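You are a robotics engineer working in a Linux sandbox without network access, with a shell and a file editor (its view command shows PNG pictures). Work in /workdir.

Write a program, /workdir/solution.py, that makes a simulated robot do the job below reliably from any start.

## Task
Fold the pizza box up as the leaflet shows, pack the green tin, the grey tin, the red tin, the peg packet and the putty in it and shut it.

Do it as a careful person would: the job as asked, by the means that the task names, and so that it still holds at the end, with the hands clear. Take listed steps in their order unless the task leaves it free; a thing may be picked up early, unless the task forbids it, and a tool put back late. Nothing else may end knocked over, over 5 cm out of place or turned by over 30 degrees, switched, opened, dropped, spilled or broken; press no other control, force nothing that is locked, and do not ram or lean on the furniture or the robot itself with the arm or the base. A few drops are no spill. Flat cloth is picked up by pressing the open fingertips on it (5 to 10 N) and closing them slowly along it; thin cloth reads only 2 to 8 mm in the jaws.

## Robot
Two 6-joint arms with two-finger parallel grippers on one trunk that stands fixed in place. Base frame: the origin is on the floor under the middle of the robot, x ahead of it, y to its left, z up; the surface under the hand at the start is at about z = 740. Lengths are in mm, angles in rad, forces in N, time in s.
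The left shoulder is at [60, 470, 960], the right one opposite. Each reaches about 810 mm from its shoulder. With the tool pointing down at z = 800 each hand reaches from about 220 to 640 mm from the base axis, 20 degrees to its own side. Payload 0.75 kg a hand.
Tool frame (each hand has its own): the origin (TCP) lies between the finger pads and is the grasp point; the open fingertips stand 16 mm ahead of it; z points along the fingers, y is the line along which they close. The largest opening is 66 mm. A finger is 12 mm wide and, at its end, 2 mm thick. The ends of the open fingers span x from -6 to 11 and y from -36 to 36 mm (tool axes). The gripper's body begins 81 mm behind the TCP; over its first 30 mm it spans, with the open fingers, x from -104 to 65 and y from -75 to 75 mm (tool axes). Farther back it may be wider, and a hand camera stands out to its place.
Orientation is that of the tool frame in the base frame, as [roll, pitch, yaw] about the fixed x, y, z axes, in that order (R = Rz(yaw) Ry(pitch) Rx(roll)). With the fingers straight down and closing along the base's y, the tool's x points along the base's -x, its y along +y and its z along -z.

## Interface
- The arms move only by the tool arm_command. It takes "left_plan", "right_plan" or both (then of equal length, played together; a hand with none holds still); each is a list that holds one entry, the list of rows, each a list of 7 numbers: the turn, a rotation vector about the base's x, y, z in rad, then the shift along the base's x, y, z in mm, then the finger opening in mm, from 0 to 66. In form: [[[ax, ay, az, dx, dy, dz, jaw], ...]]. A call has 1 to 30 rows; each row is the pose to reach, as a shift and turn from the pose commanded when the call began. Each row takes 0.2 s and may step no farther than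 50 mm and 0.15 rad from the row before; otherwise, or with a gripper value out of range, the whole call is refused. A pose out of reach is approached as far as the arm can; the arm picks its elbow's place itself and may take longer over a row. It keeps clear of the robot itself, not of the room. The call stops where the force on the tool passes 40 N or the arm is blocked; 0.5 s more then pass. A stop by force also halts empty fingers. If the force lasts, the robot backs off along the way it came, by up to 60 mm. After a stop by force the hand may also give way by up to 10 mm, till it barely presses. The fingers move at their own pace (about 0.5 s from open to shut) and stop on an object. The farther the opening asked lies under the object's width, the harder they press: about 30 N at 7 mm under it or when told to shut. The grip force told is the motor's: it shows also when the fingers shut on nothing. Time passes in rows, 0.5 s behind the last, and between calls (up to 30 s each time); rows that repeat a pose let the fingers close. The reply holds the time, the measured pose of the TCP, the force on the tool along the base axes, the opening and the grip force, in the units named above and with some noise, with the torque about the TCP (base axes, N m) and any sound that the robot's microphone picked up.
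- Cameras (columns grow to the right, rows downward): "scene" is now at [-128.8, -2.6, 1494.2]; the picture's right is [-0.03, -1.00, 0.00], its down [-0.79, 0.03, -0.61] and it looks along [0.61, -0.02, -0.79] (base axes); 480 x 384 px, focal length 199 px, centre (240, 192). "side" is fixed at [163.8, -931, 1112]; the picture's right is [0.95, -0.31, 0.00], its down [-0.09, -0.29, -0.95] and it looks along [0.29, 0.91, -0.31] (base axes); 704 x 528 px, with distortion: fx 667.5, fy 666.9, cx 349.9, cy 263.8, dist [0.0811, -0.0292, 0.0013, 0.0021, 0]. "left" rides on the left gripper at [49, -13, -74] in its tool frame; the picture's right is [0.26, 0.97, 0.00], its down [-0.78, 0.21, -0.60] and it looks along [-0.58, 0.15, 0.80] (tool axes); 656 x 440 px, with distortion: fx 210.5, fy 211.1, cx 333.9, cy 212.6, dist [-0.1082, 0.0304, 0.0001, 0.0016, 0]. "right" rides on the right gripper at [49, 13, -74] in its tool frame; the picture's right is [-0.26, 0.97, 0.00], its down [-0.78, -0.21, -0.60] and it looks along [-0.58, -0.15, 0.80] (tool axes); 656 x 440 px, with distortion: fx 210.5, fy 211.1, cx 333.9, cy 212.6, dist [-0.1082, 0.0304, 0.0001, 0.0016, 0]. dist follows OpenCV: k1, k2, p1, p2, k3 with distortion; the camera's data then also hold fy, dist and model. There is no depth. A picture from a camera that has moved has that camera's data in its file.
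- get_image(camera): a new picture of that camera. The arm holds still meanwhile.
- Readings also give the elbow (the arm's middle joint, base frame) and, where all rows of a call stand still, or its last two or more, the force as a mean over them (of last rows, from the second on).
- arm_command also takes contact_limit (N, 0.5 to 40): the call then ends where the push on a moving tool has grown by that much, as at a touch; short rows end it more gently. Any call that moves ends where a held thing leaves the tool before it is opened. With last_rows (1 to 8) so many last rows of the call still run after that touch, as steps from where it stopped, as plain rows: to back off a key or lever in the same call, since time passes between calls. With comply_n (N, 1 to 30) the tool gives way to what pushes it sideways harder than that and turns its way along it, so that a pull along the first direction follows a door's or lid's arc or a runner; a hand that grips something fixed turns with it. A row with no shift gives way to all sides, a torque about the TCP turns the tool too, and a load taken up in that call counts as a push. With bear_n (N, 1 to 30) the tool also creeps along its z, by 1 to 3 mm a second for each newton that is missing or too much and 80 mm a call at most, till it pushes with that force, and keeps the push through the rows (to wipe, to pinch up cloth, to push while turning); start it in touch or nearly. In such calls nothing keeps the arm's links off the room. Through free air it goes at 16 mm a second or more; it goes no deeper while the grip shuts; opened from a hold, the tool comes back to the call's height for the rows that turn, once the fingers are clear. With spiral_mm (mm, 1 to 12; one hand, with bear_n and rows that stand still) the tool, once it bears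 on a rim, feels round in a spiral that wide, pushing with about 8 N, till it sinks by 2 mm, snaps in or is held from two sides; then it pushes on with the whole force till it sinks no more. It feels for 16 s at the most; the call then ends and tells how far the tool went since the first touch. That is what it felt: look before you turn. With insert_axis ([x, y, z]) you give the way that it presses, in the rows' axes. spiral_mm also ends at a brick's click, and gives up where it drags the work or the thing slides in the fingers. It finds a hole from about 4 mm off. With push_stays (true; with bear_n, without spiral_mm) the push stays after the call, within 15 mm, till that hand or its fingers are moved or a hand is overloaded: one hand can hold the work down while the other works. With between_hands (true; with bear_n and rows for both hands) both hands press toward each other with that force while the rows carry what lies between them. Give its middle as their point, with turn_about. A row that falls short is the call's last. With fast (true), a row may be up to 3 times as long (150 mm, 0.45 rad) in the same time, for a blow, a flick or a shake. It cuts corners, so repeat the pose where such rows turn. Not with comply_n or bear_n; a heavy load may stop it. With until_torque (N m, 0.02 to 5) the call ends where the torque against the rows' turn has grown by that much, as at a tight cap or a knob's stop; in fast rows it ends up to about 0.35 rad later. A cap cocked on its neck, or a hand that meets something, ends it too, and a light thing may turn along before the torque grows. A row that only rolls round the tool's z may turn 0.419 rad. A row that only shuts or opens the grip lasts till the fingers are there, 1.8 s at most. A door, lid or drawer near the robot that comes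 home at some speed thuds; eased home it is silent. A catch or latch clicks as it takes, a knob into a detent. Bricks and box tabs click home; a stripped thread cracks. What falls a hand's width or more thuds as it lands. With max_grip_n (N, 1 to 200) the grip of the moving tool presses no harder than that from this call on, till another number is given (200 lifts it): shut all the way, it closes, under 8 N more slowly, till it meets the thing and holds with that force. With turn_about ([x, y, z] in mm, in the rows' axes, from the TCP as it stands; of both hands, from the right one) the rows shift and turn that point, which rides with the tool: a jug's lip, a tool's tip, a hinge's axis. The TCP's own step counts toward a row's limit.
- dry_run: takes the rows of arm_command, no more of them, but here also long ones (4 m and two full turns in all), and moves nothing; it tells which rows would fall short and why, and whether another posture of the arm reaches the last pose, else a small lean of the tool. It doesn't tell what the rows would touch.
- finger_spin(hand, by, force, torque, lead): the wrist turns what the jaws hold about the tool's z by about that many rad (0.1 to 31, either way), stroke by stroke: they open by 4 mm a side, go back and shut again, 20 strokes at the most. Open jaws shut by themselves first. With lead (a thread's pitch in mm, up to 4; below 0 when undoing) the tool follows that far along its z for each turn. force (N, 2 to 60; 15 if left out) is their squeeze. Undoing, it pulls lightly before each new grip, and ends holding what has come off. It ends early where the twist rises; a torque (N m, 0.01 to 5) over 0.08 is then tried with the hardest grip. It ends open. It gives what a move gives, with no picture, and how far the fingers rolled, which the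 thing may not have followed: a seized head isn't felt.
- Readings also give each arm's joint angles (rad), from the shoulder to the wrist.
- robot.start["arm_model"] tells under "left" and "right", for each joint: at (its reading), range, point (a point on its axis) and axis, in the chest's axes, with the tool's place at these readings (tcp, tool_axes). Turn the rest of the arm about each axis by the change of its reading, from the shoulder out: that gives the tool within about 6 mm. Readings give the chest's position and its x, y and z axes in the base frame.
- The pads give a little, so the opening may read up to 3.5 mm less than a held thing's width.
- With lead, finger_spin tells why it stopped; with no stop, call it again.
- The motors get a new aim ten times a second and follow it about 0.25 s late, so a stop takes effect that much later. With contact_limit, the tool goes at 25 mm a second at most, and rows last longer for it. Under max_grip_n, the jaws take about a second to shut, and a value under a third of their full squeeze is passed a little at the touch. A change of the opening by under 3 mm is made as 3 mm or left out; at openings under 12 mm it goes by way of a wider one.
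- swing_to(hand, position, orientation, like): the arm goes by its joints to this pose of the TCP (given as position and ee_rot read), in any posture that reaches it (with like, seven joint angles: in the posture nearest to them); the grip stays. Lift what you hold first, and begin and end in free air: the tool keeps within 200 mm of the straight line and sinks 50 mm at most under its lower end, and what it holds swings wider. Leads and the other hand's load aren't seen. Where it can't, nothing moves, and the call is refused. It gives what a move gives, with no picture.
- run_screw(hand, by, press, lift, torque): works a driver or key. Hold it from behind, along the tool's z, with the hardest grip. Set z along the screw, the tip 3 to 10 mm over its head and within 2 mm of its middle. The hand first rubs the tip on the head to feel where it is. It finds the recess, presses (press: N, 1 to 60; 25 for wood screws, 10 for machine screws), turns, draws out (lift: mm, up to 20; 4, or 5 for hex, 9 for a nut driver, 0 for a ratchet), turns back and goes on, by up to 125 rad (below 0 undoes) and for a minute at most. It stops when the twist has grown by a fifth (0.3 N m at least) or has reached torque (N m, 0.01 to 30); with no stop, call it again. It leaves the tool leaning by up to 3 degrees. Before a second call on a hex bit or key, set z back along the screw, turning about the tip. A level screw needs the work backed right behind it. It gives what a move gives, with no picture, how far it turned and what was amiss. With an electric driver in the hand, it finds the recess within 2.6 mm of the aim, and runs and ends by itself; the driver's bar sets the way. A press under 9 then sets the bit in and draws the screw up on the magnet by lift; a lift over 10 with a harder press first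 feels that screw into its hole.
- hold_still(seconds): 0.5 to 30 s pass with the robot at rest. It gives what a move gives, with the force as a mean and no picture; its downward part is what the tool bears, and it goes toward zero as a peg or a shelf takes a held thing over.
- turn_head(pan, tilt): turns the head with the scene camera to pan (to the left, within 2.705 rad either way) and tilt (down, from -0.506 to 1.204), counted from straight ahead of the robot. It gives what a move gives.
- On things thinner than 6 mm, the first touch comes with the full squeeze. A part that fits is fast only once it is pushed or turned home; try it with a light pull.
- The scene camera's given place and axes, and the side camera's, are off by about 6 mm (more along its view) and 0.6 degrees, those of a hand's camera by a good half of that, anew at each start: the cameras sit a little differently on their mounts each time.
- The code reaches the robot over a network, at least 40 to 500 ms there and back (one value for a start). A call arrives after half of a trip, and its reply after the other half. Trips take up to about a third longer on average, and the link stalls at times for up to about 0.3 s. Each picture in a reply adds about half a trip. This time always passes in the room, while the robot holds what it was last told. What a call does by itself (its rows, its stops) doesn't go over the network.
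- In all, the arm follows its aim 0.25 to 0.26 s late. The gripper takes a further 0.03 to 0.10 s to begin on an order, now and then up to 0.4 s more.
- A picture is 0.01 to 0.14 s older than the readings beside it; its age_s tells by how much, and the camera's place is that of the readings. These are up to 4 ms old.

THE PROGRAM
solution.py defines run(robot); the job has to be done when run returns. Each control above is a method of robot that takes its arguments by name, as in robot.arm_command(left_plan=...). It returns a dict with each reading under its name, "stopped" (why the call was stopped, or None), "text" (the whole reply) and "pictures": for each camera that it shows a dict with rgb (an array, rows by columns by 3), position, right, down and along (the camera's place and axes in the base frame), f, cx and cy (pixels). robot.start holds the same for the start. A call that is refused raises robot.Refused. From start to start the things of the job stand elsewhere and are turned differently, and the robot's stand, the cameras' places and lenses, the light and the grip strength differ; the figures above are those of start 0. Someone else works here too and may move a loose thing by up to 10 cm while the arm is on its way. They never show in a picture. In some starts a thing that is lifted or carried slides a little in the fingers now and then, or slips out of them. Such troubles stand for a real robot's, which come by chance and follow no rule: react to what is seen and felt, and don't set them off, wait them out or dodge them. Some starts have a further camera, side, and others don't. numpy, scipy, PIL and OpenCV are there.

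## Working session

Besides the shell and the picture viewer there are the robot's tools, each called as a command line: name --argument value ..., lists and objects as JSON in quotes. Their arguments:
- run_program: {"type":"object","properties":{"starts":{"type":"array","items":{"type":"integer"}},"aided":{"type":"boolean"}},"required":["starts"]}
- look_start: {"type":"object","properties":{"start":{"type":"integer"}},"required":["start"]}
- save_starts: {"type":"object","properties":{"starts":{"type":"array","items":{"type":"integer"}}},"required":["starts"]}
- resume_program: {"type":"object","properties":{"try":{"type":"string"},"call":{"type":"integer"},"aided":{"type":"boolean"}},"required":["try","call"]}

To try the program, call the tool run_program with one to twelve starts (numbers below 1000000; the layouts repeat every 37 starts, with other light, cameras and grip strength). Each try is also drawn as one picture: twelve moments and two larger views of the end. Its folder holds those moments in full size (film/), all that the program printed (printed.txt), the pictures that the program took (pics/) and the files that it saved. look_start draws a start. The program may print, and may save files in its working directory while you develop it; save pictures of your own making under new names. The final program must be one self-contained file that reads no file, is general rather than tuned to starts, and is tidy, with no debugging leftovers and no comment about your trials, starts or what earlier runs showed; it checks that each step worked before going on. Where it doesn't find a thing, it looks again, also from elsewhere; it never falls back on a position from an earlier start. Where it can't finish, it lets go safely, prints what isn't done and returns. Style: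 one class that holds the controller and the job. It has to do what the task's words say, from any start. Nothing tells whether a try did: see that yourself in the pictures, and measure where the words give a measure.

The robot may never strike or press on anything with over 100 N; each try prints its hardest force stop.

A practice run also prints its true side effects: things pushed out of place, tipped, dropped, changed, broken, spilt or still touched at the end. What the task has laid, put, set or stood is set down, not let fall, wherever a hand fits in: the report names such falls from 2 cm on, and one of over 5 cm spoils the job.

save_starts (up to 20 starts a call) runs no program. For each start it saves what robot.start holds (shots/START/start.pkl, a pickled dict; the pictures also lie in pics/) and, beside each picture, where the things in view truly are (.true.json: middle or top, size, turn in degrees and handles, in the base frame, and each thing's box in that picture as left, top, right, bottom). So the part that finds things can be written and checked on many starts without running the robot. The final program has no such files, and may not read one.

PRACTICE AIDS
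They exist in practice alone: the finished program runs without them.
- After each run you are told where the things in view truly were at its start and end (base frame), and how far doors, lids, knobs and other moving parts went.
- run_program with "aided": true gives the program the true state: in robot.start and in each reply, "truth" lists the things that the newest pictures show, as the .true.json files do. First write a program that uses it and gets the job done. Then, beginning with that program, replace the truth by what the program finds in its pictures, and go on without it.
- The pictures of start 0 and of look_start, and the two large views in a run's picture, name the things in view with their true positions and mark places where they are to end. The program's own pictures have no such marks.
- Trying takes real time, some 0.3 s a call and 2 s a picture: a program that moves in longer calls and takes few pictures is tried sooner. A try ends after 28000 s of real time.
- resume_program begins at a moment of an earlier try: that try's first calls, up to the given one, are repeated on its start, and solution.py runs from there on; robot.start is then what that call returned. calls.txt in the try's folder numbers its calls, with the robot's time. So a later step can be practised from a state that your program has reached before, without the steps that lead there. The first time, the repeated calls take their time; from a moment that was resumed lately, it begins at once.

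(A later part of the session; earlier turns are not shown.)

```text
truly, at the start (base frame, mm): pizza box middle [371.0, -204.0, 741.0], turned 152.0 degrees; green tin middle [615.0, -152.0, 752.0], turned -13.0 degrees; pizza box inside top [371.0, -205.0, 743.0], turned 152.0 degrees; grey tin middle [564.0, 62.0, 752.0], turned -78.0 degrees; red tin middle [594.0, -35.0, 752.0], turned -18.0 degrees; peg packet middle [589.0, 143.0, 749.0], turned 88.0 degrees; putty middle [602.0, -328.0, 750.0], turned -153.0 degrees; pizza box left back ear middle [417.0, -367.0, 741.0], turned to 0.0 degrees (shut 90.0, open 0.0); pizza box left side middle [475.0, -260.0, 741.0], turned to 0.0 degrees (shut 90.0, open 0.0); pizza box back wall middle [313.0, -312.0, 741.0], turned to -0.0 degrees (shut 90.0, open 0.0); pizza box left lid wing middle [350.0, -470.0, 741.0], turned to 0.0 degrees (shut 90.0, open 0.0); pizza box right front ear middle [326.0, -40.0, 741.0], turned to -0.0 degrees (shut 90.0, open 0.0); pizza box lid middle [257.0, -416.0, 741.0], turned to 0.0 degrees (shut 90.0, open 0.0); pizza box inner wall middle [458.0, -43.0, 741.0], turned to -0.0 degrees (shut 90.0, open 0.0); pizza box left front ear middle [534.0, -152.0, 741.0], turned to -0.0 degrees (shut 90.0, open 0.0); pizza box wall top middle [444.0, -69.0, 741.0], turned to -0.0 degrees (shut 90.0, open 0.0)
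truly, at the end (base frame, mm): pizza box middle [343.0, -4.0, 741.0], turned -180.0 degrees; green tin middle [340.0, 39.0, 755.0], turned 79.0 degrees; pizza box inside top [343.0, -6.0, 743.0], turned -180.0 degrees; grey tin middle [397.0, 13.0, 755.0], turned -20.0 degrees; red tin middle [288.0, 12.0, 755.0], turned 133.0 degrees; peg packet middle [378.0, -48.0, 752.0], turned 89.0 degrees; putty middle [310.0, -45.0, 753.0], turned -89.0 degrees; pizza box wall top middle [343.0, 90.0, 795.0], turned to 88.0 degrees (shut 90.0, open 0.0); pizza box left front ear middle [405.0, 90.0, 768.0], turned to 89.6 degrees (shut 90.0, open 0.0); pizza box front wall middle [343.0, 93.0, 768.0], turned to 89.5 degrees (shut 90.0, open 0.0); pizza box lid flap middle [343.0, 81.0, 771.0], turned to 86.9 degrees (shut 90.0, open 0.0); pizza box inner wall middle [343.0, 86.0, 769.0], turned to 91.2 degrees (shut 90.0, open 0.0); pizza box right front ear middle [280.0, 90.0, 768.0], turned to 89.6 degrees (shut 90.0, open 0.0); pizza box lid middle [343.0, -11.0, 794.0], turned to 92.9 degrees (shut 90.0, open 0.0); pizza box left lid wing middle [430.0, -8.0, 773.0], turned to 90.1 degrees (shut 90.0, open 0.0); pizza box left side middle [434.0, -4.0, 768.0], turned to 89.6 degrees (shut 90.0, open 0.0)
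truly, parts that move: pizza box left back ear turns from 90 (shut) to 0 (open) degrees: 0 at the start, -27.8 to 148.7 on the way, 89.5 at the end; pizza box left side turns from 90 (shut) to 0 (open) degrees: 0 at the start, 0 to 146.3 on the way, 89.6 at the end; pizza box back wall turns from 90 (shut) to 0 (open) degrees: -0 at the start, -1 to 90.5 on the way, 87.6 at the end; pizza box left lid wing turns from 90 (shut) to 0 (open) degrees: 0 at the start, 0 to 153.1 on the way, 90.1 at the end; pizza box right front ear turns from 90 (shut) to 0 (open) degrees: -0 at the start, -27.7 to 150 on the way, 89.6 at the end; pizza box lid turns from 90 (shut) to 0 (open) degrees: 0 at the start, -3.4 to 92.9 on the way, 92.9 at the end; pizza box inner wall turns from 90 (shut) to 0 (open) degrees: -0 at the start, -0 to 111 on the way, 91.2 at the end; pizza box left front ear turns from 90 (shut) to 0 (open) degrees: -0 at the start, -27.8 to 150.4 on the way, 89.6 at the end
The box is folded, packed and shut.

start 118: the program ran to its end; ended at 908 s after 378 calls; force stops 1, the hardest at 40 N; side effects: none; picture: runs/092_start118/film.png
truly, at the start (base frame, mm): pizza box middle [335.0, -114.0, 741.0], turned -164.0 degrees; green tin middle [472.0, 126.0, 752.0], turned 83.0 degrees; pizza box inside top [335.0, -115.0, 743.0], turned -164.0 degrees; grey tin middle [440.0, 195.0, 752.0], turned -41.0 degrees; red tin middle [584.0, 170.0, 752.0], turned -30.0 degrees; peg packet middle [549.0, 28.0, 749.0], turned 167.0 degrees; putty middle [557.0, -185.0, 750.0], turned 41.0 degrees; pizza box left front ear middle [415.0, 36.0, 741.0], turned to -0.0 degrees (shut 90.0, open 0.0); pizza box inner wall middle [285.0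, 62.0, 741.0], turned to -0.0 degrees (shut 90.0, open 0.0); pizza box wall top middle [293.0, 34.0, 741.0], turned to -0.0 degrees (shut 90.0, open 0.0); small gun middle [395.0, 346.0, 747.0], turned -90.0 degrees; pizza box front wall middle [301.0, 5.0, 741.0], turned to -0.0 degrees (shut 90.0, open 0.0); small gun middle [345.0, 346.0, 747.0], turned -90.0 degrees; small gun middle [445.0, 346.0, 747.0], turned -90.0 degrees; anchor locker middle [507.0, 320.0, 747.0], turned -90.0 degrees; pizza box right side middle [221.0, -146.0, 741.0], turned to 0.0 degrees (shut 90.0, open 0.0)
truly, at the end (base frame, mm): pizza box middle [342.0, -8.0, 741.0], turned -179.0 degrees; green tin middle [342.0, 36.0, 755.0], turned 143.0 degrees; pizza box inside top [342.0, -9.0, 743.0], turned -179.0 degrees; grey tin middle [285.0, 13.0, 755.0], turned -131.0 degrees; red tin middle [394.0, 12.0, 755.0], turned -30.0 degrees; peg packet middle [377.0, -47.0, 752.0], turned 90.0 degrees; putty middle [311.0, -46.0, 753.0], turned 91.0 degrees; pizza box wall top middle [341.0, 86.0, 795.0], turned to 87.6 degrees (shut 90.0, open 0.0); pizza box left front ear middle [403.0, 87.0, 768.0], turned to 89.6 degrees (shut 90.0, open 0.0); pizza box front wall middle [341.0, 89.0, 768.0], turned to 89.5 degrees (shut 90.0, open 0.0); pizza box lid flap middle [341.0, 78.0, 770.0], turned to 86.7 degrees (shut 90.0, open 0.0); pizza box inner wall middle [341.0, 82.0, 769.0], turned to 91.6 degrees (shut 90.0, open 0.0); pizza box lid middle [342.0, -15.0, 793.0], turned to 93.0 degrees (shut 90.0, open 0.0); pizza box left lid wing middle [429.0, -10.0, 772.0], turned to 88.3 degrees (shut 90.0, open 0.0); pizza box left side middle [433.0, -6.0, 768.0], turned to 89.7 degrees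 (shut 90.0, open 0.0); pizza box right lid wing middle [254.0, -12.0, 772.0], turned to 88.0 degrees (shut 90.0, open 0.0)
truly, parts that move: pizza box left front ear turns from 90 (shut) to 0 (open) degrees: -0 at the start, -22.9 to 149.8 on the way, 89.6 at the end; pizza box inner wall turns from 90 (shut) to 0 (open) degrees: -0 at the start, -0 to 111 on the way, 91.6 at the end; pizza box wall top turns from 90 (shut) to 0 (open) degrees: -0 at the start, -0 to 97.2 on the way, 87.6 at the end; pizza box front wall turns from 90 (shut) to 0 (open) degrees: -0 at the start, -0 to 90.6 on the way, 89.5 at the end; pizza box right side turns from 90 (shut) to 0 (open) degrees: 0 at the start, 0 to 145.1 on the way, 89.4 at the end; pizza box lid turns from 90 (shut) to 0 (open) degrees: 0 at the start, -7.5 to 93.1 on the way, 93 at the end; pizza box right lid wing turns from 90 (shut) to 0 (open) degrees: 0 at the start, 0 to 148 on the way, 88 at the end; pizza box back wall turns from 90 (shut) to 0 (open) degrees: -0 at the start, -0.4 to 90.5 on the way, 87.6 at the end
Trouble with the far side: stopped in row 3 (left hand): the force on the tool passed its limit at 40 N (the readings are from after the stop); the commanded pose is now the measured one
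The box is folded, packed and shut.

start 127: the program ran to its end; ended at 1077 s after 409 calls; force stops 0; side effects: none; picture: runs/092_start127/film.png
truly, at the start (base frame, mm): pizza box middle [343.0, -145.0, 741.0], turned -174.0 degrees; green tin middle [596.0, 126.0, 752.0], turned -126.0 degrees; pizza box inside top [343.0, -146.0, 743.0], turned -174.0 degrees; grey tin middle [570.0, -59.0, 752.0], turned -84.0 degrees; red tin middle [450.0, 110.0, 752.0], turned -9.0 degrees; peg packet middle [562.0, -138.0, 749.0], turned -131.0 degrees; putty middle [554.0, 9.0, 750.0], turned -139.0 degrees; pizza box inner wall middle [325.0, 37.0, 741.0], turned to -0.0 degrees (shut 90.0, open 0.0); pizza box wall top middle [328.0, 8.0, 741.0], turned to -0.0 degrees (shut 90.0, open 0.0); pizza box front wall middle [331.0, -22.0, 741.0], turned to -0.0 degrees (shut 90.0, open 0.0); pizza box left front ear middle [448.0, -11.0, 741.0], turned to -0.0 degrees (shut 90.0, open 0.0); pizza box right front ear middle [213.0, -34.0, 741.0], turned to -0.0 degrees (shut 90.0, open 0.0); small gun middle [395.0, 296.0, 747.0], turned -90.0 degrees; pizza box back wall middle [355.0, -267.0, 741.0], turned to -0.0 degrees (shut 90.0, open 0.0); small gun middle [445.0, 296.0, 747.0], turned -90.0 degrees; pizza box left back ear middle [473.0, -255.0, 741.0], turned to 0.0 degrees (shut 90.0, open 0.0)
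truly, at the end (base frame, mm): pizza box middle [346.0, -10.0, 741.0], turned -179.0 degrees; green tin middle [344.0, 33.0, 755.0], turned -36.0 degrees; pizza box inside top [346.0, -12.0, 743.0], turned -179.0 degrees; grey tin middle [292.0, 10.0, 755.0], turned 10.0 degrees; red tin middle [399.0, 11.0, 755.0], turned -8.0 degrees; peg packet middle [382.0, -47.0, 752.0], turned -90.0 degrees; putty middle [309.0, -53.0, 753.0], turned 91.0 degrees; pizza box wall top middle [345.0, 83.0, 795.0], turned to 86.4 degrees (shut 90.0, open 0.0); pizza box left front ear middle [407.0, 84.0, 768.0], turned to 89.6 degrees (shut 90.0, open 0.0); pizza box front wall middle [345.0, 87.0, 768.0], turned to 89.5 degrees (shut 90.0, open 0.0); pizza box lid flap middle [345.0, 75.0, 770.0], turned to 86.8 degrees (shut 90.0, open 0.0); pizza box inner wall middle [345.0, 80.0, 769.0], turned to 92.9 degrees (shut 90.0, open 0.0); pizza box right front ear middle [282.0, 83.0, 768.0], turned to 89.6 degrees (shut 90.0, open 0.0); pizza box lid middle [346.0, -17.0, 793.0], turned to 93.0 degrees (shut 90.0, open 0.0); pizza box left lid wing middle [433.0, -13.0, 772.0], turned to 88.6 degrees (shut 90.0, open 0.0); pizza box left side middle [437.0, -9.0, 768.0], turned to 89.6 degrees (shut 90.0, open 0.0)
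truly, parts that move: pizza box inner wall turns from 90 (shut) to 0 (open) degrees: -0 at the start, -0 to 110.6 on the way, 92.9 at the end; pizza box wall top turns from 90 (shut) to 0 (open) degrees: -0 at the start, -0 to 96.9 on the way, 86.4 at the end; pizza box front wall turns from 90 (shut) to 0 (open) degrees: -0 at the start, -0 to 90.5 on the way, 89.5 at the end; pizza box left front ear turns from 90 (shut) to 0 (open) degrees: -0 at the start, -25.4 to 150.4 on the way, 89.6 at the end; pizza box right front ear turns from 90 (shut) to 0 (open) degrees: -0 at the start, -27.1 to 149.6 on the way, 89.6 at the end; pizza box back wall turns from 90 (shut) to 0 (open) degrees: -0 at the start, -0.7 to 90.5 on the way, 87.6 at the end; pizza box left back ear turns from 90 (shut) to 0 (open) degrees: 0 at the start, -25.4 to 149.6 on the way, 89.5 at the end; pizza box lid turns from 90 (shut) to 0 (open) degrees: 0 at the start, -6.6 to 93.1 on the way, 93 at the end
Trouble with the near side: the fingertip slid off the near side
Trouble with the near side: the fingertip slid off the near side
The box is folded, packed and shut.
```

```bash
cd /workdir && cmp solution.py tmp/solution_v4.py && echo same && wc -l solution.py && ls runs | tail -14 && ls runs/092_start145
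```

```text
same
1745 solution.py
090_start108
091_start108
092_start114
092_start118
092_start127
092_start145
092_start159
092_start186
092_start39
092_start49
092_start51
092_start61
092_start64
092_start70
calls.txt
film
film.png
pics
printed.txt
solution.py
```

```bash
cd /workdir && sed -n 1,420p solution.py
```

```text
"""Fold a pizza box from its flat blank, pack five things into it and shut it.

The arms are soft and their readings are off, so the program first calibrates arms and cameras on
the outline of the blank. It then keeps a model of the box (its place and the angle of each crease),
plans every fold in that model and fits the model to new pictures to check the fold.

Lengths are in mm and forces in N. Folds and leans are in degrees, joints and headings in rad.
A place is x, y and heading on the table; a pose or frame is a 4 x 4 matrix.
"""

import re
from contextlib import suppress
from functools import partial
from itertools import product
from types import SimpleNamespace

import cv2
import numpy as np
from scipy.ndimage import map_coordinates
from scipy.spatial.transform import Rotation

# ---------------------------------------------------------------- the robot
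HANDS = {"left": 1, "right": -1}
JOINTS = [0, 1, 3, 4, 5, 6]  # the readings that belong to moving joints
TABLE_Z = 740.0
STAND_X, STAND_Z = 179.0, 833.0  # front edge of the robot's stand
TIP = np.array([3.0, 0.0, 16.0])  # middle between the fingertips, from the TCP
TIP_HALF = 5.3  # half the width of a fingertip
TIP_CORNERS = np.array([[TIP_HALF, -33.3, -0.3], [TIP_HALF, 33.3, -0.3]])
OPEN = 66.0
UP = np.array([0.0, 0.0, 1.0])
DOWN = np.diag([-1.0, 1.0, -1.0])  # rotation of a hand that points straight down
BASE = np.eye(4)
CALL_ROWS, ROW_TIME, ROW_SHIFT, ROW_TURN = 30, 0.2, 48.0, 0.14
MOST_PUSH = 30.0
LEAST_BEND = 0.62  # of an elbow
SAFE_STOOP = 1.155  # of an upper arm, whose stop may come before the end of its told range

# The hand as boxes in the fingertip frame: from and to in x, in y from its middle, and in z.
FINGER_BOXES = np.array([[-9, 9, 0, 7, -12, 0], [-14, 14, 0, 12, -26, -12],
                         [-20, 20, 0, 19, -44, -26], [-27, 27, 0, 28, -91, -44]])
BODY_BOXES = np.array([[-30, 30, 0, 75, -116, -91], [30, 62, 0, 28, -111, -91],
                       [-113, -30, 0, 25, -151, -111], [-33, 33, 0, 33, -245, -116]])
HEEL_AND_WRIST = np.array([[-113, 0, -130], [0, 0, -210]])

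# Joint lag in rad: sag per unit of gravity load, and friction without and with that load.
LINK_WEIGHTS = np.array([0.8, 0.35, 1.0])
SAG = np.array([0.0, 24.8, 26.3, 74.0, 49.0, 0.0]) / 1000
FRICTION = np.array([4.9, 1.2, 6.0, 2.2, 2.0, 5.0]) / 1000
LOAD_FRICTION = np.array([0.0, 14.5, 3.7, 9.0, 9.0, 0.0]) / 1000
STIFFNESS = np.array([90, 265, 227, 78, 80, 20]) * 1000.0  # N mm per rad

# Spread of what is calibrated: joint zeros, shift and tilt of an arm's foot, camera mount.
ARM_SPREAD = np.array([.015, .012, .012, .045, .045, .045, 8, 8, 5, .003, .003,
                       2.5, 2.5, 3, .004, .004, .004])
CAMERA_SPREAD = np.array([5, 5, 8, .008, .008, .008])

# Where the left and the right hand look from: x, y, height, yaw, lean along x and along y.
BOX_STATION = ((395, 125, 160, -90, 0, 10), (395, -300, 200, 90, 0, -10))
SEARCH_STATIONS = (((500, 150, 210, 0, -18, 8), (500, -220, 210, 0, -18, -5)),
                   ((390, 70, 200, 0, -8, 12), (390, -250, 200, 0, -8, 0)),
                   ((570, 250, 190, 0, -22, 0), (560, -350, 190, 0, -18, 0)),
                   ((300, 130, 200, 0, 0, 5), (300, -250, 200, 0, 0, -5)))

# ---------------------------------------------------------------- the box
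# Box frame: origin on the table under the middle of the floor, u across the blank away from
# the robot, v toward the front wall, w up. Creases and ends are measured on the flat blank.
CARD = 2.8
SIDE_U, WALL_V, EAR_V, WALL_H = 91.5, 96.6, 93.2, 53.0
TOP_V, INNER_V, INNER_END_V = 149.6, 156.3, 206.3
WING_U, WING_END_U, FLAP_V, FLAP_END_V = 86.9, 131.5, 332.6, 378.0
FAR, FRONT = np.array([1.0, 0.0, 0.0]), np.array([0.0, 1.0, 0.0])
SIDES = {1: "far", -1: "near"}
FRONT_U = 5.0  # where the left hand works on the front wall
FOLD_KEPT = 0.6  # the share of a fold that stays when the card springs back
WORK_PLACE = np.array([395.0, -12.0, 0.0])  # both hands reach every panel here
PACK_PLACE = np.array([345.0, -12.0, 0.0])  # leaves room for a hand behind the far side
GUESSES = np.array([(0, 0, 0), (0, 70, 0), (0, -70, 0), (0, 0, 0.4), (0, 0, -0.4),
                    (-70, 0, 0), (70, 0, 0)])  # shifts from which a displaced box is sought

# ---------------------------------------------------------------- the things to pack
# A colour is a cone in the plane of red over green and blue over green (logarithms against the
# white table): its direction, its half opening in degrees, and where its apex lies.
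THINGS = {
    name: SimpleNamespace(size=np.array(size, float), round=size[0] == size[1],
                          hue=np.array(hue), opening=opening, apex=apex)
    for name, size, hue, opening, apex in (
        ("green tin", (33, 33, 24), (-0.99, -0.15), 22, 0.18),
        ("grey tin", (33, 33, 24), (-0.7, 0.7), 33, -0.14),
        ("red tin", (33, 33, 24), (1.0, -0.05), 28, 0.18),
        ("peg packet", (53, 36, 18), (0.08, -1.0), 16, 0.2),
        ("putty", (58, 34, 20), (-0.6, 0.8), 26, 0.15))}
SURE, DOUBTFUL = 0.75, 0.45  # scores of a sighting
TIN_HOMES = np.array([(-54, 32), (0, 44), (54, 32)])  # in the box frame
BLOCK_HOMES = np.array([(-36, -40), (36, -40)])
PARKING = WORK_PLACE[:2] + ([(179, v) for v in range(-343, 213, 15)] + [(130, 202)])
LEAFLET_X, LEAFLET_Y, LEAFLET_SLOPE = 603.0, -130.0, 0.5  # the leaflet leans somewhere behind this


def mirrored(half):
    """An outline that is symmetric in u, from its one half."""
    return half + [(-u, v) for u, v in reversed(half)]


def make_panels():
    """Each panel's parent, a point and the direction of its crease, and its flat outline."""
    table = {
        "floor": (None, (0, 0), (1, 0), mirrored([(SIDE_U, WALL_V), (SIDE_U, -WALL_V)])),
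        "front": ("floor", (0, WALL_V), (1, 0), mirrored([(92.5, TOP_V), (92.5, WALL_V)])),
        "top": ("front", (0, TOP_V), (1, 0), mirrored([(88.7, INNER_V), (88.7, TOP_V)])),
        "inner": ("top", (0, INNER_V), (1, 0), mirrored(
            [(33, INNER_END_V), (34, 209.2), (67, 209.2), (68, INNER_END_V), (86, INNER_END_V),
             (88.5, INNER_V)])),
        "back": ("floor", (0, -WALL_V), (-1, 0), mirrored([(90, -WALL_V), (90, -TOP_V)])),
        "lid": ("back", (0, -TOP_V), (-1, 0), mirrored([(WING_U, -TOP_V), (WING_U, -FLAP_V)])),
        "flap": ("lid", (0, -FLAP_V), (-1, 0), mirrored([(82.3, -FLAP_V), (70.2, -FLAP_END_V)])),
    }
    side = [(SIDE_U, EAR_V), (144.4, EAR_V), (144.4, -EAR_V), (SIDE_U, -EAR_V)]
    front_ear = [(94, EAR_V), (94, 152), (132.4, 152), (142.3, 133.5), (142.3, EAR_V)]
    back_ear = [(142.3, -EAR_V), (142.3, -134), (132.6, -153.4), (94, -153.4), (94, -EAR_V)]
    wing = [(WING_U, -157.7), (98.4, -160.9), (107.7, -168.2), (116.8, -179.5),
            (124.1, -191.5), (WING_END_U, -207.7), (WING_END_U, -309.8), (WING_U, -327.6)]
    for s, name in SIDES.items():
        for part, parent, point, axis, outline in (
                ("side", "floor", (SIDE_U, 0), (0, -s), side),
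                ("front ear", name + " side", (118, EAR_V), (1, 0), front_ear),
                ("back ear", name + " side", (118, -EAR_V), (-1, 0), back_ear),
                ("wing", "lid", (WING_U, -241), (0, -s), wing)):
            table[f"{name} {part}"] = (parent, (s * point[0], point[1]), axis,
                                       [(s * u, v) for u, v in outline[::s]])
    return {name: SimpleNamespace(parent=parent, point=np.array([*point, CARD / 2]),
                                  axis=np.array([*axis, 0.0]),
                                  outline=np.array([(u, v, CARD / 2) for u, v in outline]))
            for name, (parent, point, axis, outline) in table.items()}


PANELS = make_panels()


# ---------------------------------------------------------------- geometry
def cos(degrees):
    """The cosine of an angle in degrees."""
    return np.cos(np.radians(degrees))


def sin(degrees):
    """The sine of an angle in degrees."""
    return np.sin(np.radians(degrees))


def unit(vector):
    """The vector, or each of several, at length one."""
    vector = np.asarray(vector, float)
    return vector / (np.linalg.norm(vector, axis=-1, keepdims=True) + 1e-12)


def turn(vector):
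    """The rotation matrix of a rotation vector."""
    return cv2.Rodrigues(np.asarray(vector, float))[0]


def turn_vector(rotation):
    """The rotation vector of a rotation matrix."""
    return Rotation.from_matrix(rotation).as_rotvec()


def turn_deg(axis, degrees):
    """The rotation by so many degrees about an axis."""
    return turn(unit(axis) * np.radians(degrees))


def pose(rotation=None, position=(0, 0, 0)):
    """A pose from its rotation and position."""
    result = np.eye(4)
    if rotation is not None:
        result[:3, :3] = rotation
    result[:3, 3] = position
    return result


def inverse(frame):
    """The inverse of a frame."""
    return pose(frame[:3, :3].T, -frame[:3, :3].T @ frame[:3, 3])


def apply(frame, points):
    """Points that are given in a frame, in that frame's parent."""
    return np.asarray(points, float) @ frame[:3, :3].T + frame[:3, 3]


def about(rotation, point):
    """The frame that rotates about a point."""
    return pose(rotation, point - rotation @ point)


def shifted(frame, shift):
    """The frame, moved without a turn."""
    return pose(frame[:3, :3], frame[:3, 3] + shift)


def on_table(place):
    """The frame of a place on the table."""
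    return pose(turn((0, 0, place[2])), (place[0], place[1], TABLE_Z))


def step_toward(start, end):
    """The end pose, or the pose on the way to it that one row may reach."""
    shift, spin = end[:3, 3] - start[:3, 3], turn_vector(end[:3, :3] @ start[:3, :3].T)
    share = 1 / max(1, np.linalg.norm(shift) / ROW_SHIFT, np.linalg.norm(spin) / ROW_TURN)
    return pose(turn(share * spin) @ start[:3, :3], start[:3, 3] + share * shift)


def tool(yaw=0.0, lean_u=0.0, lean_v=0.0):
    """A hand's rotation: rolled by yaw, the wrist leaning toward +v, then toward +u."""
    lean = turn_deg((0, 1, 0), lean_u) @ turn_deg((-1, 0, 0), lean_v)
    return lean @ turn_deg(UP, yaw) @ DOWN


def stop(position, rotation, jaw=0.0, push=(0, 0, 0), finger=(0, 0, 0)):
    """A waypoint. The position is that of the middle between the fingertips, or else that of
    the lowest inner corner of the fingertip which lies in the direction `finger`."""
    side = np.sign(np.round(rotation[:, 1] @ finger, 3))
    lowest = np.clip(-60 * rotation[2, 0], -TIP_HALF, TIP_HALF) * np.any(finger)
    return SimpleNamespace(pose=pose(rotation, position - rotation @ (lowest, side * jaw / 2, 0)),
                           jaw=float(jaw), push=np.array(push, float))


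def stop_at(frame, jaw=0.0, lift=0.0):
    """A waypoint at a pose, or so much above it."""
    return stop(frame[:3, 3] + lift * UP, frame[:3, :3], jaw)


def carried(frame, waypoint):
    """A waypoint that is given in a frame, in that frame's parent."""
    return SimpleNamespace(pose=frame @ waypoint.pose, jaw=waypoint.jaw,
                           push=frame[:3, :3] @ waypoint.push)


def panel_frames(angles):
    """For each panel the map from flat-blank coordinates to the box frame."""
    frames = {None: np.eye(4)}
    for name, panel in PANELS.items():
        fold = about(turn_deg(panel.axis, angles.get(name, 0.0)), panel.point)
        frames[name] = frames[panel.parent] @ fold
    del frames[None]
    return frames


def folded(angles, owners, points, weight=1.0):
    """Points of the flat blank (directions, with weight 0) in the frame of the folded box."""
    frames = np.array(list(panel_frames(angles).values()))[owners]
    return np.einsum("nij,nj->ni", frames[:, :3, :3], points) + weight * frames[:, :3, 3]


def within(outline, points):
    """Which of the 2D points lie inside the polygon."""
    x, y = points[..., 0, None], points[..., 1, None]
    a, b = outline, np.roll(outline, -1, axis=0)
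    cross = a[:, 0] + (y - a[:, 1]) * (b[:, 0] - a[:, 0]) / (b[:, 1] - a[:, 1] + 1e-9)
    return (((a[:, 1] > y) != (b[:, 1] > y)) & (x < cross)).sum(-1) % 2 == 1


def on_blank(points):
    """Which of the points, in the box frame, the flat blank covers."""
    return np.any([within(panel.outline, points) for panel in PANELS.values()], axis=0)


def make_rim(step=4.0):
    """Points round all panels of the flat blank, their outward normals and their panels."""
    points, normals, owners = [], [], []
    for k, panel in enumerate(PANELS.values()):
        for a, b in zip(panel.outline, np.roll(panel.outline, -1, axis=0)):
            length, along = np.linalg.norm(b - a), unit(b - a)
            for t in np.linspace(2, length - 2, int(length / step)) if length > 6 else ():
                points.append(a + along * t)
                normals.append(np.cross(UP, along))
                owners.append(k)
    return SimpleNamespace(points=np.array(points), normals=np.array(normals),
                           owners=np.array(owners))


RIM = make_rim()


def cast(eye, points, level=0.0):
    """Where the lines from the eye through the points meet a level above the table."""
    drop = np.maximum(eye[2] - points[..., 2:], 10)
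    return eye[:2] + (points - eye)[..., :2] * (eye[2] - level) / drop


def top_face(name, place):
    """The outline of a thing's top face, with its height above the table."""
    thing, angles = THINGS[name], np.radians(np.arange(0, 360, 22.5))
    ring = np.c_[np.cos(angles), np.sin(angles)]
    if not thing.round:
        ring /= np.abs(ring).max(1, keepdims=True)
    return apply(on_table(place), np.c_[ring / 2, np.ones(16)] * thing.size) - TABLE_Z * UP


def clearance(target, jaw, obstacles, load=None):
    """The least distance of the hand, and of a load of that size, from the obstacle points,
    or of the hand's body from the table."""
    boxes = [FINGER_BOXES + (0, 0, jaw / 2, jaw / 2, 0, 0), BODY_BOXES]
    if load is not None:
        boxes.append([[-load[0] / 2, load[0] / 2, 0, jaw / 2, -load[2], 8]])
    boxes, local = np.vstack(boxes)[:, None], apply(inverse(target), obstacles)
    local[:, 1] = np.abs(local[:, 1])
    local = local[(np.abs(local[:, 0]) < 150) & (local[:, 1] < 110)]
    beyond = np.maximum(np.maximum(boxes[..., ::2] - local, local - boxes[..., 1::2]), 0)
    rise = np.c_[[target[2, 0], -abs(target[2, 1]), target[2, 2]]]
    lowest = (BODY_BOXES.reshape(-1, 3, 2) * rise).min(2).sum(1).min() + target[2, 3]
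    return min(np.sqrt((beyond ** 2).sum(-1).min(initial=35.0 ** 2)), lowest - TABLE_Z - 6)


# ---------------------------------------------------------------- fitting
def climb(score, values, steps, scales):
    """Raise the score by trying steps, ever finer ones; return the values and their score."""
    best = score(values)
    for scale, step in product(scales, steps):
        for candidate in [values + k * scale * step for k in (-1, 1, -2, 2, -3, 3)]:
            gain = score(candidate) - best
            if gain > 0:
                values, best = candidate, best + gain
    return values, best


def descend(values, prior, spread, terms):
    """Robust Gauss-Newton steps on the values, in place. A term holds a misfit function,
    the indices of the values that it depends on, its weight and its outlier scale."""
    for _ in range(3):
        normal = np.diag(1 / spread ** 2)
        slope = normal @ (values - prior)
        for misfit, free, weight, scale in terms:
            residual, columns = misfit(), []
            for k in free:
                values[k] += spread[k] * 1e-4
                columns.append((misfit() - residual) / (spread[k] * 1e-4))
                values[k] -= spread[k] * 1e-4
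            jacobian = np.array(columns)
            weighted = jacobian * weight / (1 + (residual / scale) ** 2) ** 1.5
            normal[np.ix_(free, free)] += weighted @ jacobian.T
            slope[free] += weighted @ residual
        values -= np.linalg.solve(normal, slope)


# ---------------------------------------------------------------- pictures
def camera_mount(hand):
    """The hand camera's nominal pose in the fingertip frame."""
    s = HANDS[hand]
    along = unit([-0.577, 0.1528 * s, 0.802])
    right = unit([0.256 * s, 0.9667, 0.0])
    return pose(np.c_[right, np.cross(along, right), along], [48.7, -12.87 * s, -74.9] - TIP)


def project(view, camera, points):
    """Pixels of the points, and whether they lie in the picture."""
    local = (points - camera[:3, 3]) @ camera[:3, :3]
    ahead = local[..., 2] > 0.36 * np.linalg.norm(local, axis=-1)
    depth = np.where(ahead, local[..., 2], 1e6)
    x, y = local[..., 0] / depth, local[..., 1] / depth
    (k1, k2, p1, p2, k3), lens = view.dist, view.lens
    r2 = x * x + y * y
    gain = 1 + r2 * (k1 + r2 * (k2 + r2 * k3))
    column = (x * gain + 2 * p1 * x * y + p2 * (r2 + 2 * x * x)) * lens[0, 0] + lens[0, 2]
    row = (y * gain + p1 * (r2 + 2 * y * y) + 2 * p2 * x * y) * lens[1, 1] + lens[1, 2]
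    height, width = view.tan.shape
    seen = ahead & (column > 3) & (column < width - 4) & (row > 3) & (row < height - 4)
    return np.stack([column, row], axis=-1), seen


def sample(image, pixels):
    """The image's values at these pixels, interpolated."""
    return map_coordinates(image, [pixels[..., 1], pixels[..., 0]], order=1, mode="nearest")


def plan_grid(low, high, cell, height=0.0):
    """A grid of points at a height above the table."""
    x, y = np.meshgrid(*(np.arange(a, b, cell) for a, b in zip(low, high)), indexing="ij")
    return np.stack([x, y, np.full(x.shape, TABLE_Z + height)], axis=-1)


def covered(votes, grid, polygons):
    """The sum of the votes on a grid that lie within any of the polygons."""
    mask, cell = np.zeros(votes.shape, np.uint8), grid[1, 0, 0] - grid[0, 0, 0]
    for polygon in polygons:
        corners = (polygon - grid[0, 0, :2])[:, ::-1] * 16 / cell
        cv2.fillPoly(mask, [np.round(corners).astype(np.int32)], 1, shift=4)
    return float((votes * mask).sum())


def shades(colour):
    """Lightness, red over green and blue over green, as logarithms against the table nearby."""
    red, green, blue = np.moveaxis(np.log(colour + 10), 2, 0)
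    logs = np.dstack([(red + green + blue) / 3, red - green, blue - green])
    least = colour.min(2)
    white = np.median(logs[least >= np.percentile(least, 92)], axis=0)
    plain = (np.abs(logs - white) < (0.45, 0.08, 0.1)).all(2)[..., None] + np.float32(1e-4)
    sums = np.dstack([(logs - white) * (plain > 1), plain])[::8, ::8]
    sums = cv2.resize(cv2.GaussianBlur(sums, (0, 0), 7), least.shape[::-1])
    return logs - white - sums[..., :3] / (sums[..., 3:] + 0.02)


def likeness(view, name):
    """For each pixel, from 0 to 1, whether it has the colour of the thing."""
    thing, tint = THINGS[name], view.shade[..., 1:]
    along, across = tint @ thing.hue, tint @ (thing.hue[::-1] * (1, -1))
    depth = (along - thing.apex) * sin(thing.opening) - np.abs(across) * cos(thing.opening)
    return np.clip(0.5 + depth / 0.03, 0, 1)


def ring_mean(plan, cell, inner, outer, weight=np.ones_like):
    """For each cell of a plan the mean over a ring round it, weighted according to the bearing."""
    count = int(outer / cell) + 1
    x, y = np.mgrid[-count:count + 1, -count:count + 1] * cell
    ring = np.clip(0.5 + np.minimum(np.hypot(x, y) - inner, outer - np.hypot(x, y)) / cell, 0, 1)
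    return cv2.filter2D(plan.astype(np.float32), -1, ring * weight(np.arctan2(y, x)) / ring.sum())


def roundness(plan, cell, inner, outer):
    """For each cell of a plan, up to 1, how clearly an edge runs round it between these radii."""
```

View /workdir/runs/092_start145/film.png

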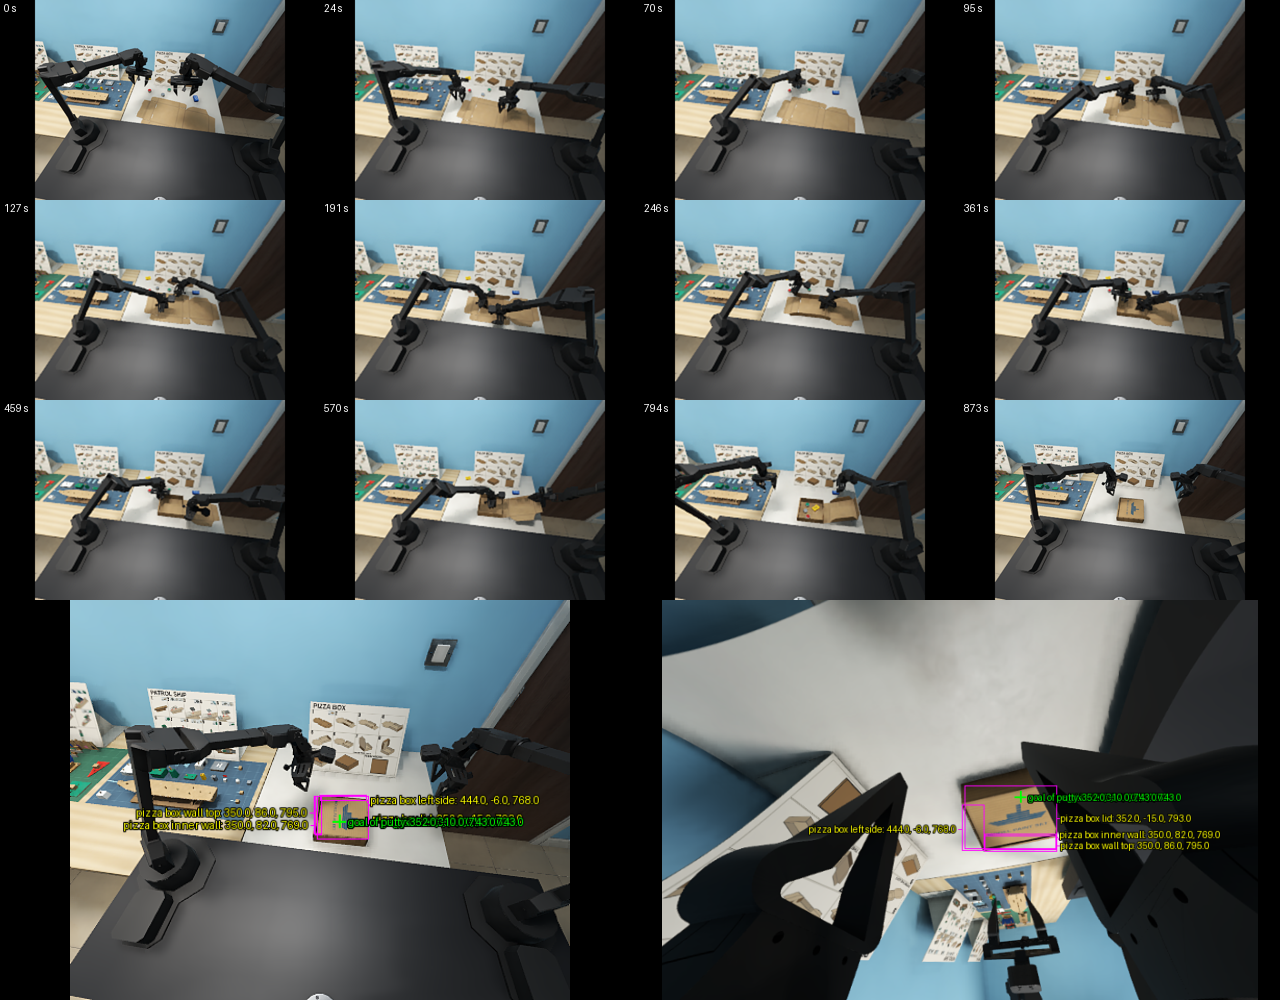

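```bash
cd /workdir && grep -n -i -E "truth|open\(|pickle|imwrite|save|dbg|debug|trial|start [0-9]|TODO|time\.sleep|np\.load" solution.py; echo ---; grep -n "^class \|^def run" solution.py; echo ---; grep -n "print(" solution.py; echo ---; awk 'length>100' solution.py | wc -l; python3 -m pyflakes solution.py 2>&1 | head; tail -60 solution.py
```

```text
---
467:class PizzaBoxJob:
1743:def run(robot):
---
1727:                print(f"Trouble with {title}: {trouble}")
1738:            print("Not done: " + ", ".join(title for title, _ in steps))
1740:            print("The box is folded, packed and shut.")
---
0
python3.13: No module named pyflakes
        self.swing_lid()
        self.tuck_flap()
        self.move({"right": [self.on_lid(90, 91, 58, 30, OPEN, 12)]}, 30)
        self.set_crease(10)
        self.let_up("right")
        self.move({"right": [self.raised("right", 130)]})
        self.angles.update(back=88, lid=93, flap=87)
        self.check_fold("lid", 85)

    # ------------------------------------------------------------ the job
    def steps(self):
        """The steps of the job in the leaflet's order, each with its title."""
        def both(title, fold, *arguments):
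            return [(f"the {SIDES[s]} {title}", partial(fold, s, *arguments)) for s in SIDES]

        return [("finding the blank", self.survey),
                ("laying the blank out", self.lay_out),
                *both("side", self.fold_side),
                *both("front ear", self.fold_ear, "front"),
                ("the front wall", self.fold_front),
                ("locking the front wall", self.lock_front),
                *both("back ear", self.fold_ear, "back"),
                ("the back wall", self.raise_back),
                *both("wing", self.fold_wing),
                ("the flap", self.fold_flap),
                *[(f"packing the {name}", partial(self.pack, name)) for name in THINGS],
                ("shutting the lid", self.shut)]

    def attempt(self, title, step, tries=8):
        """Do a step; after a setback let go, look and try again. Tell whether it got done."""
        setbacks = (RuntimeError, ValueError, self.robot.Refused)
        for arm in self.arms.values():
            arm.most_push = MOST_PUSH
        for retry in range(tries):
            try:
                if retry and step != self.survey:
                    self.locate(*self.loose)
                self.loose = ()
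                step()
                return True
            except setbacks as trouble:
                print(f"Trouble with {title}: {trouble}")
                with suppress(*setbacks):
                    self.let_go()
        return False

    def run(self):
        """Do the steps in their order as far as they work, and tell what is left."""
        steps = self.steps()
        while steps and self.attempt(*steps[0]):
            steps.pop(0)
        if steps:
            print("Not done: " + ", ".join(title for title, _ in steps))
        else:
            print("The box is folded, packed and shut.")


def run(robot):
    """Fold, pack and shut the pizza box."""
    PizzaBoxJob(robot).run()
```

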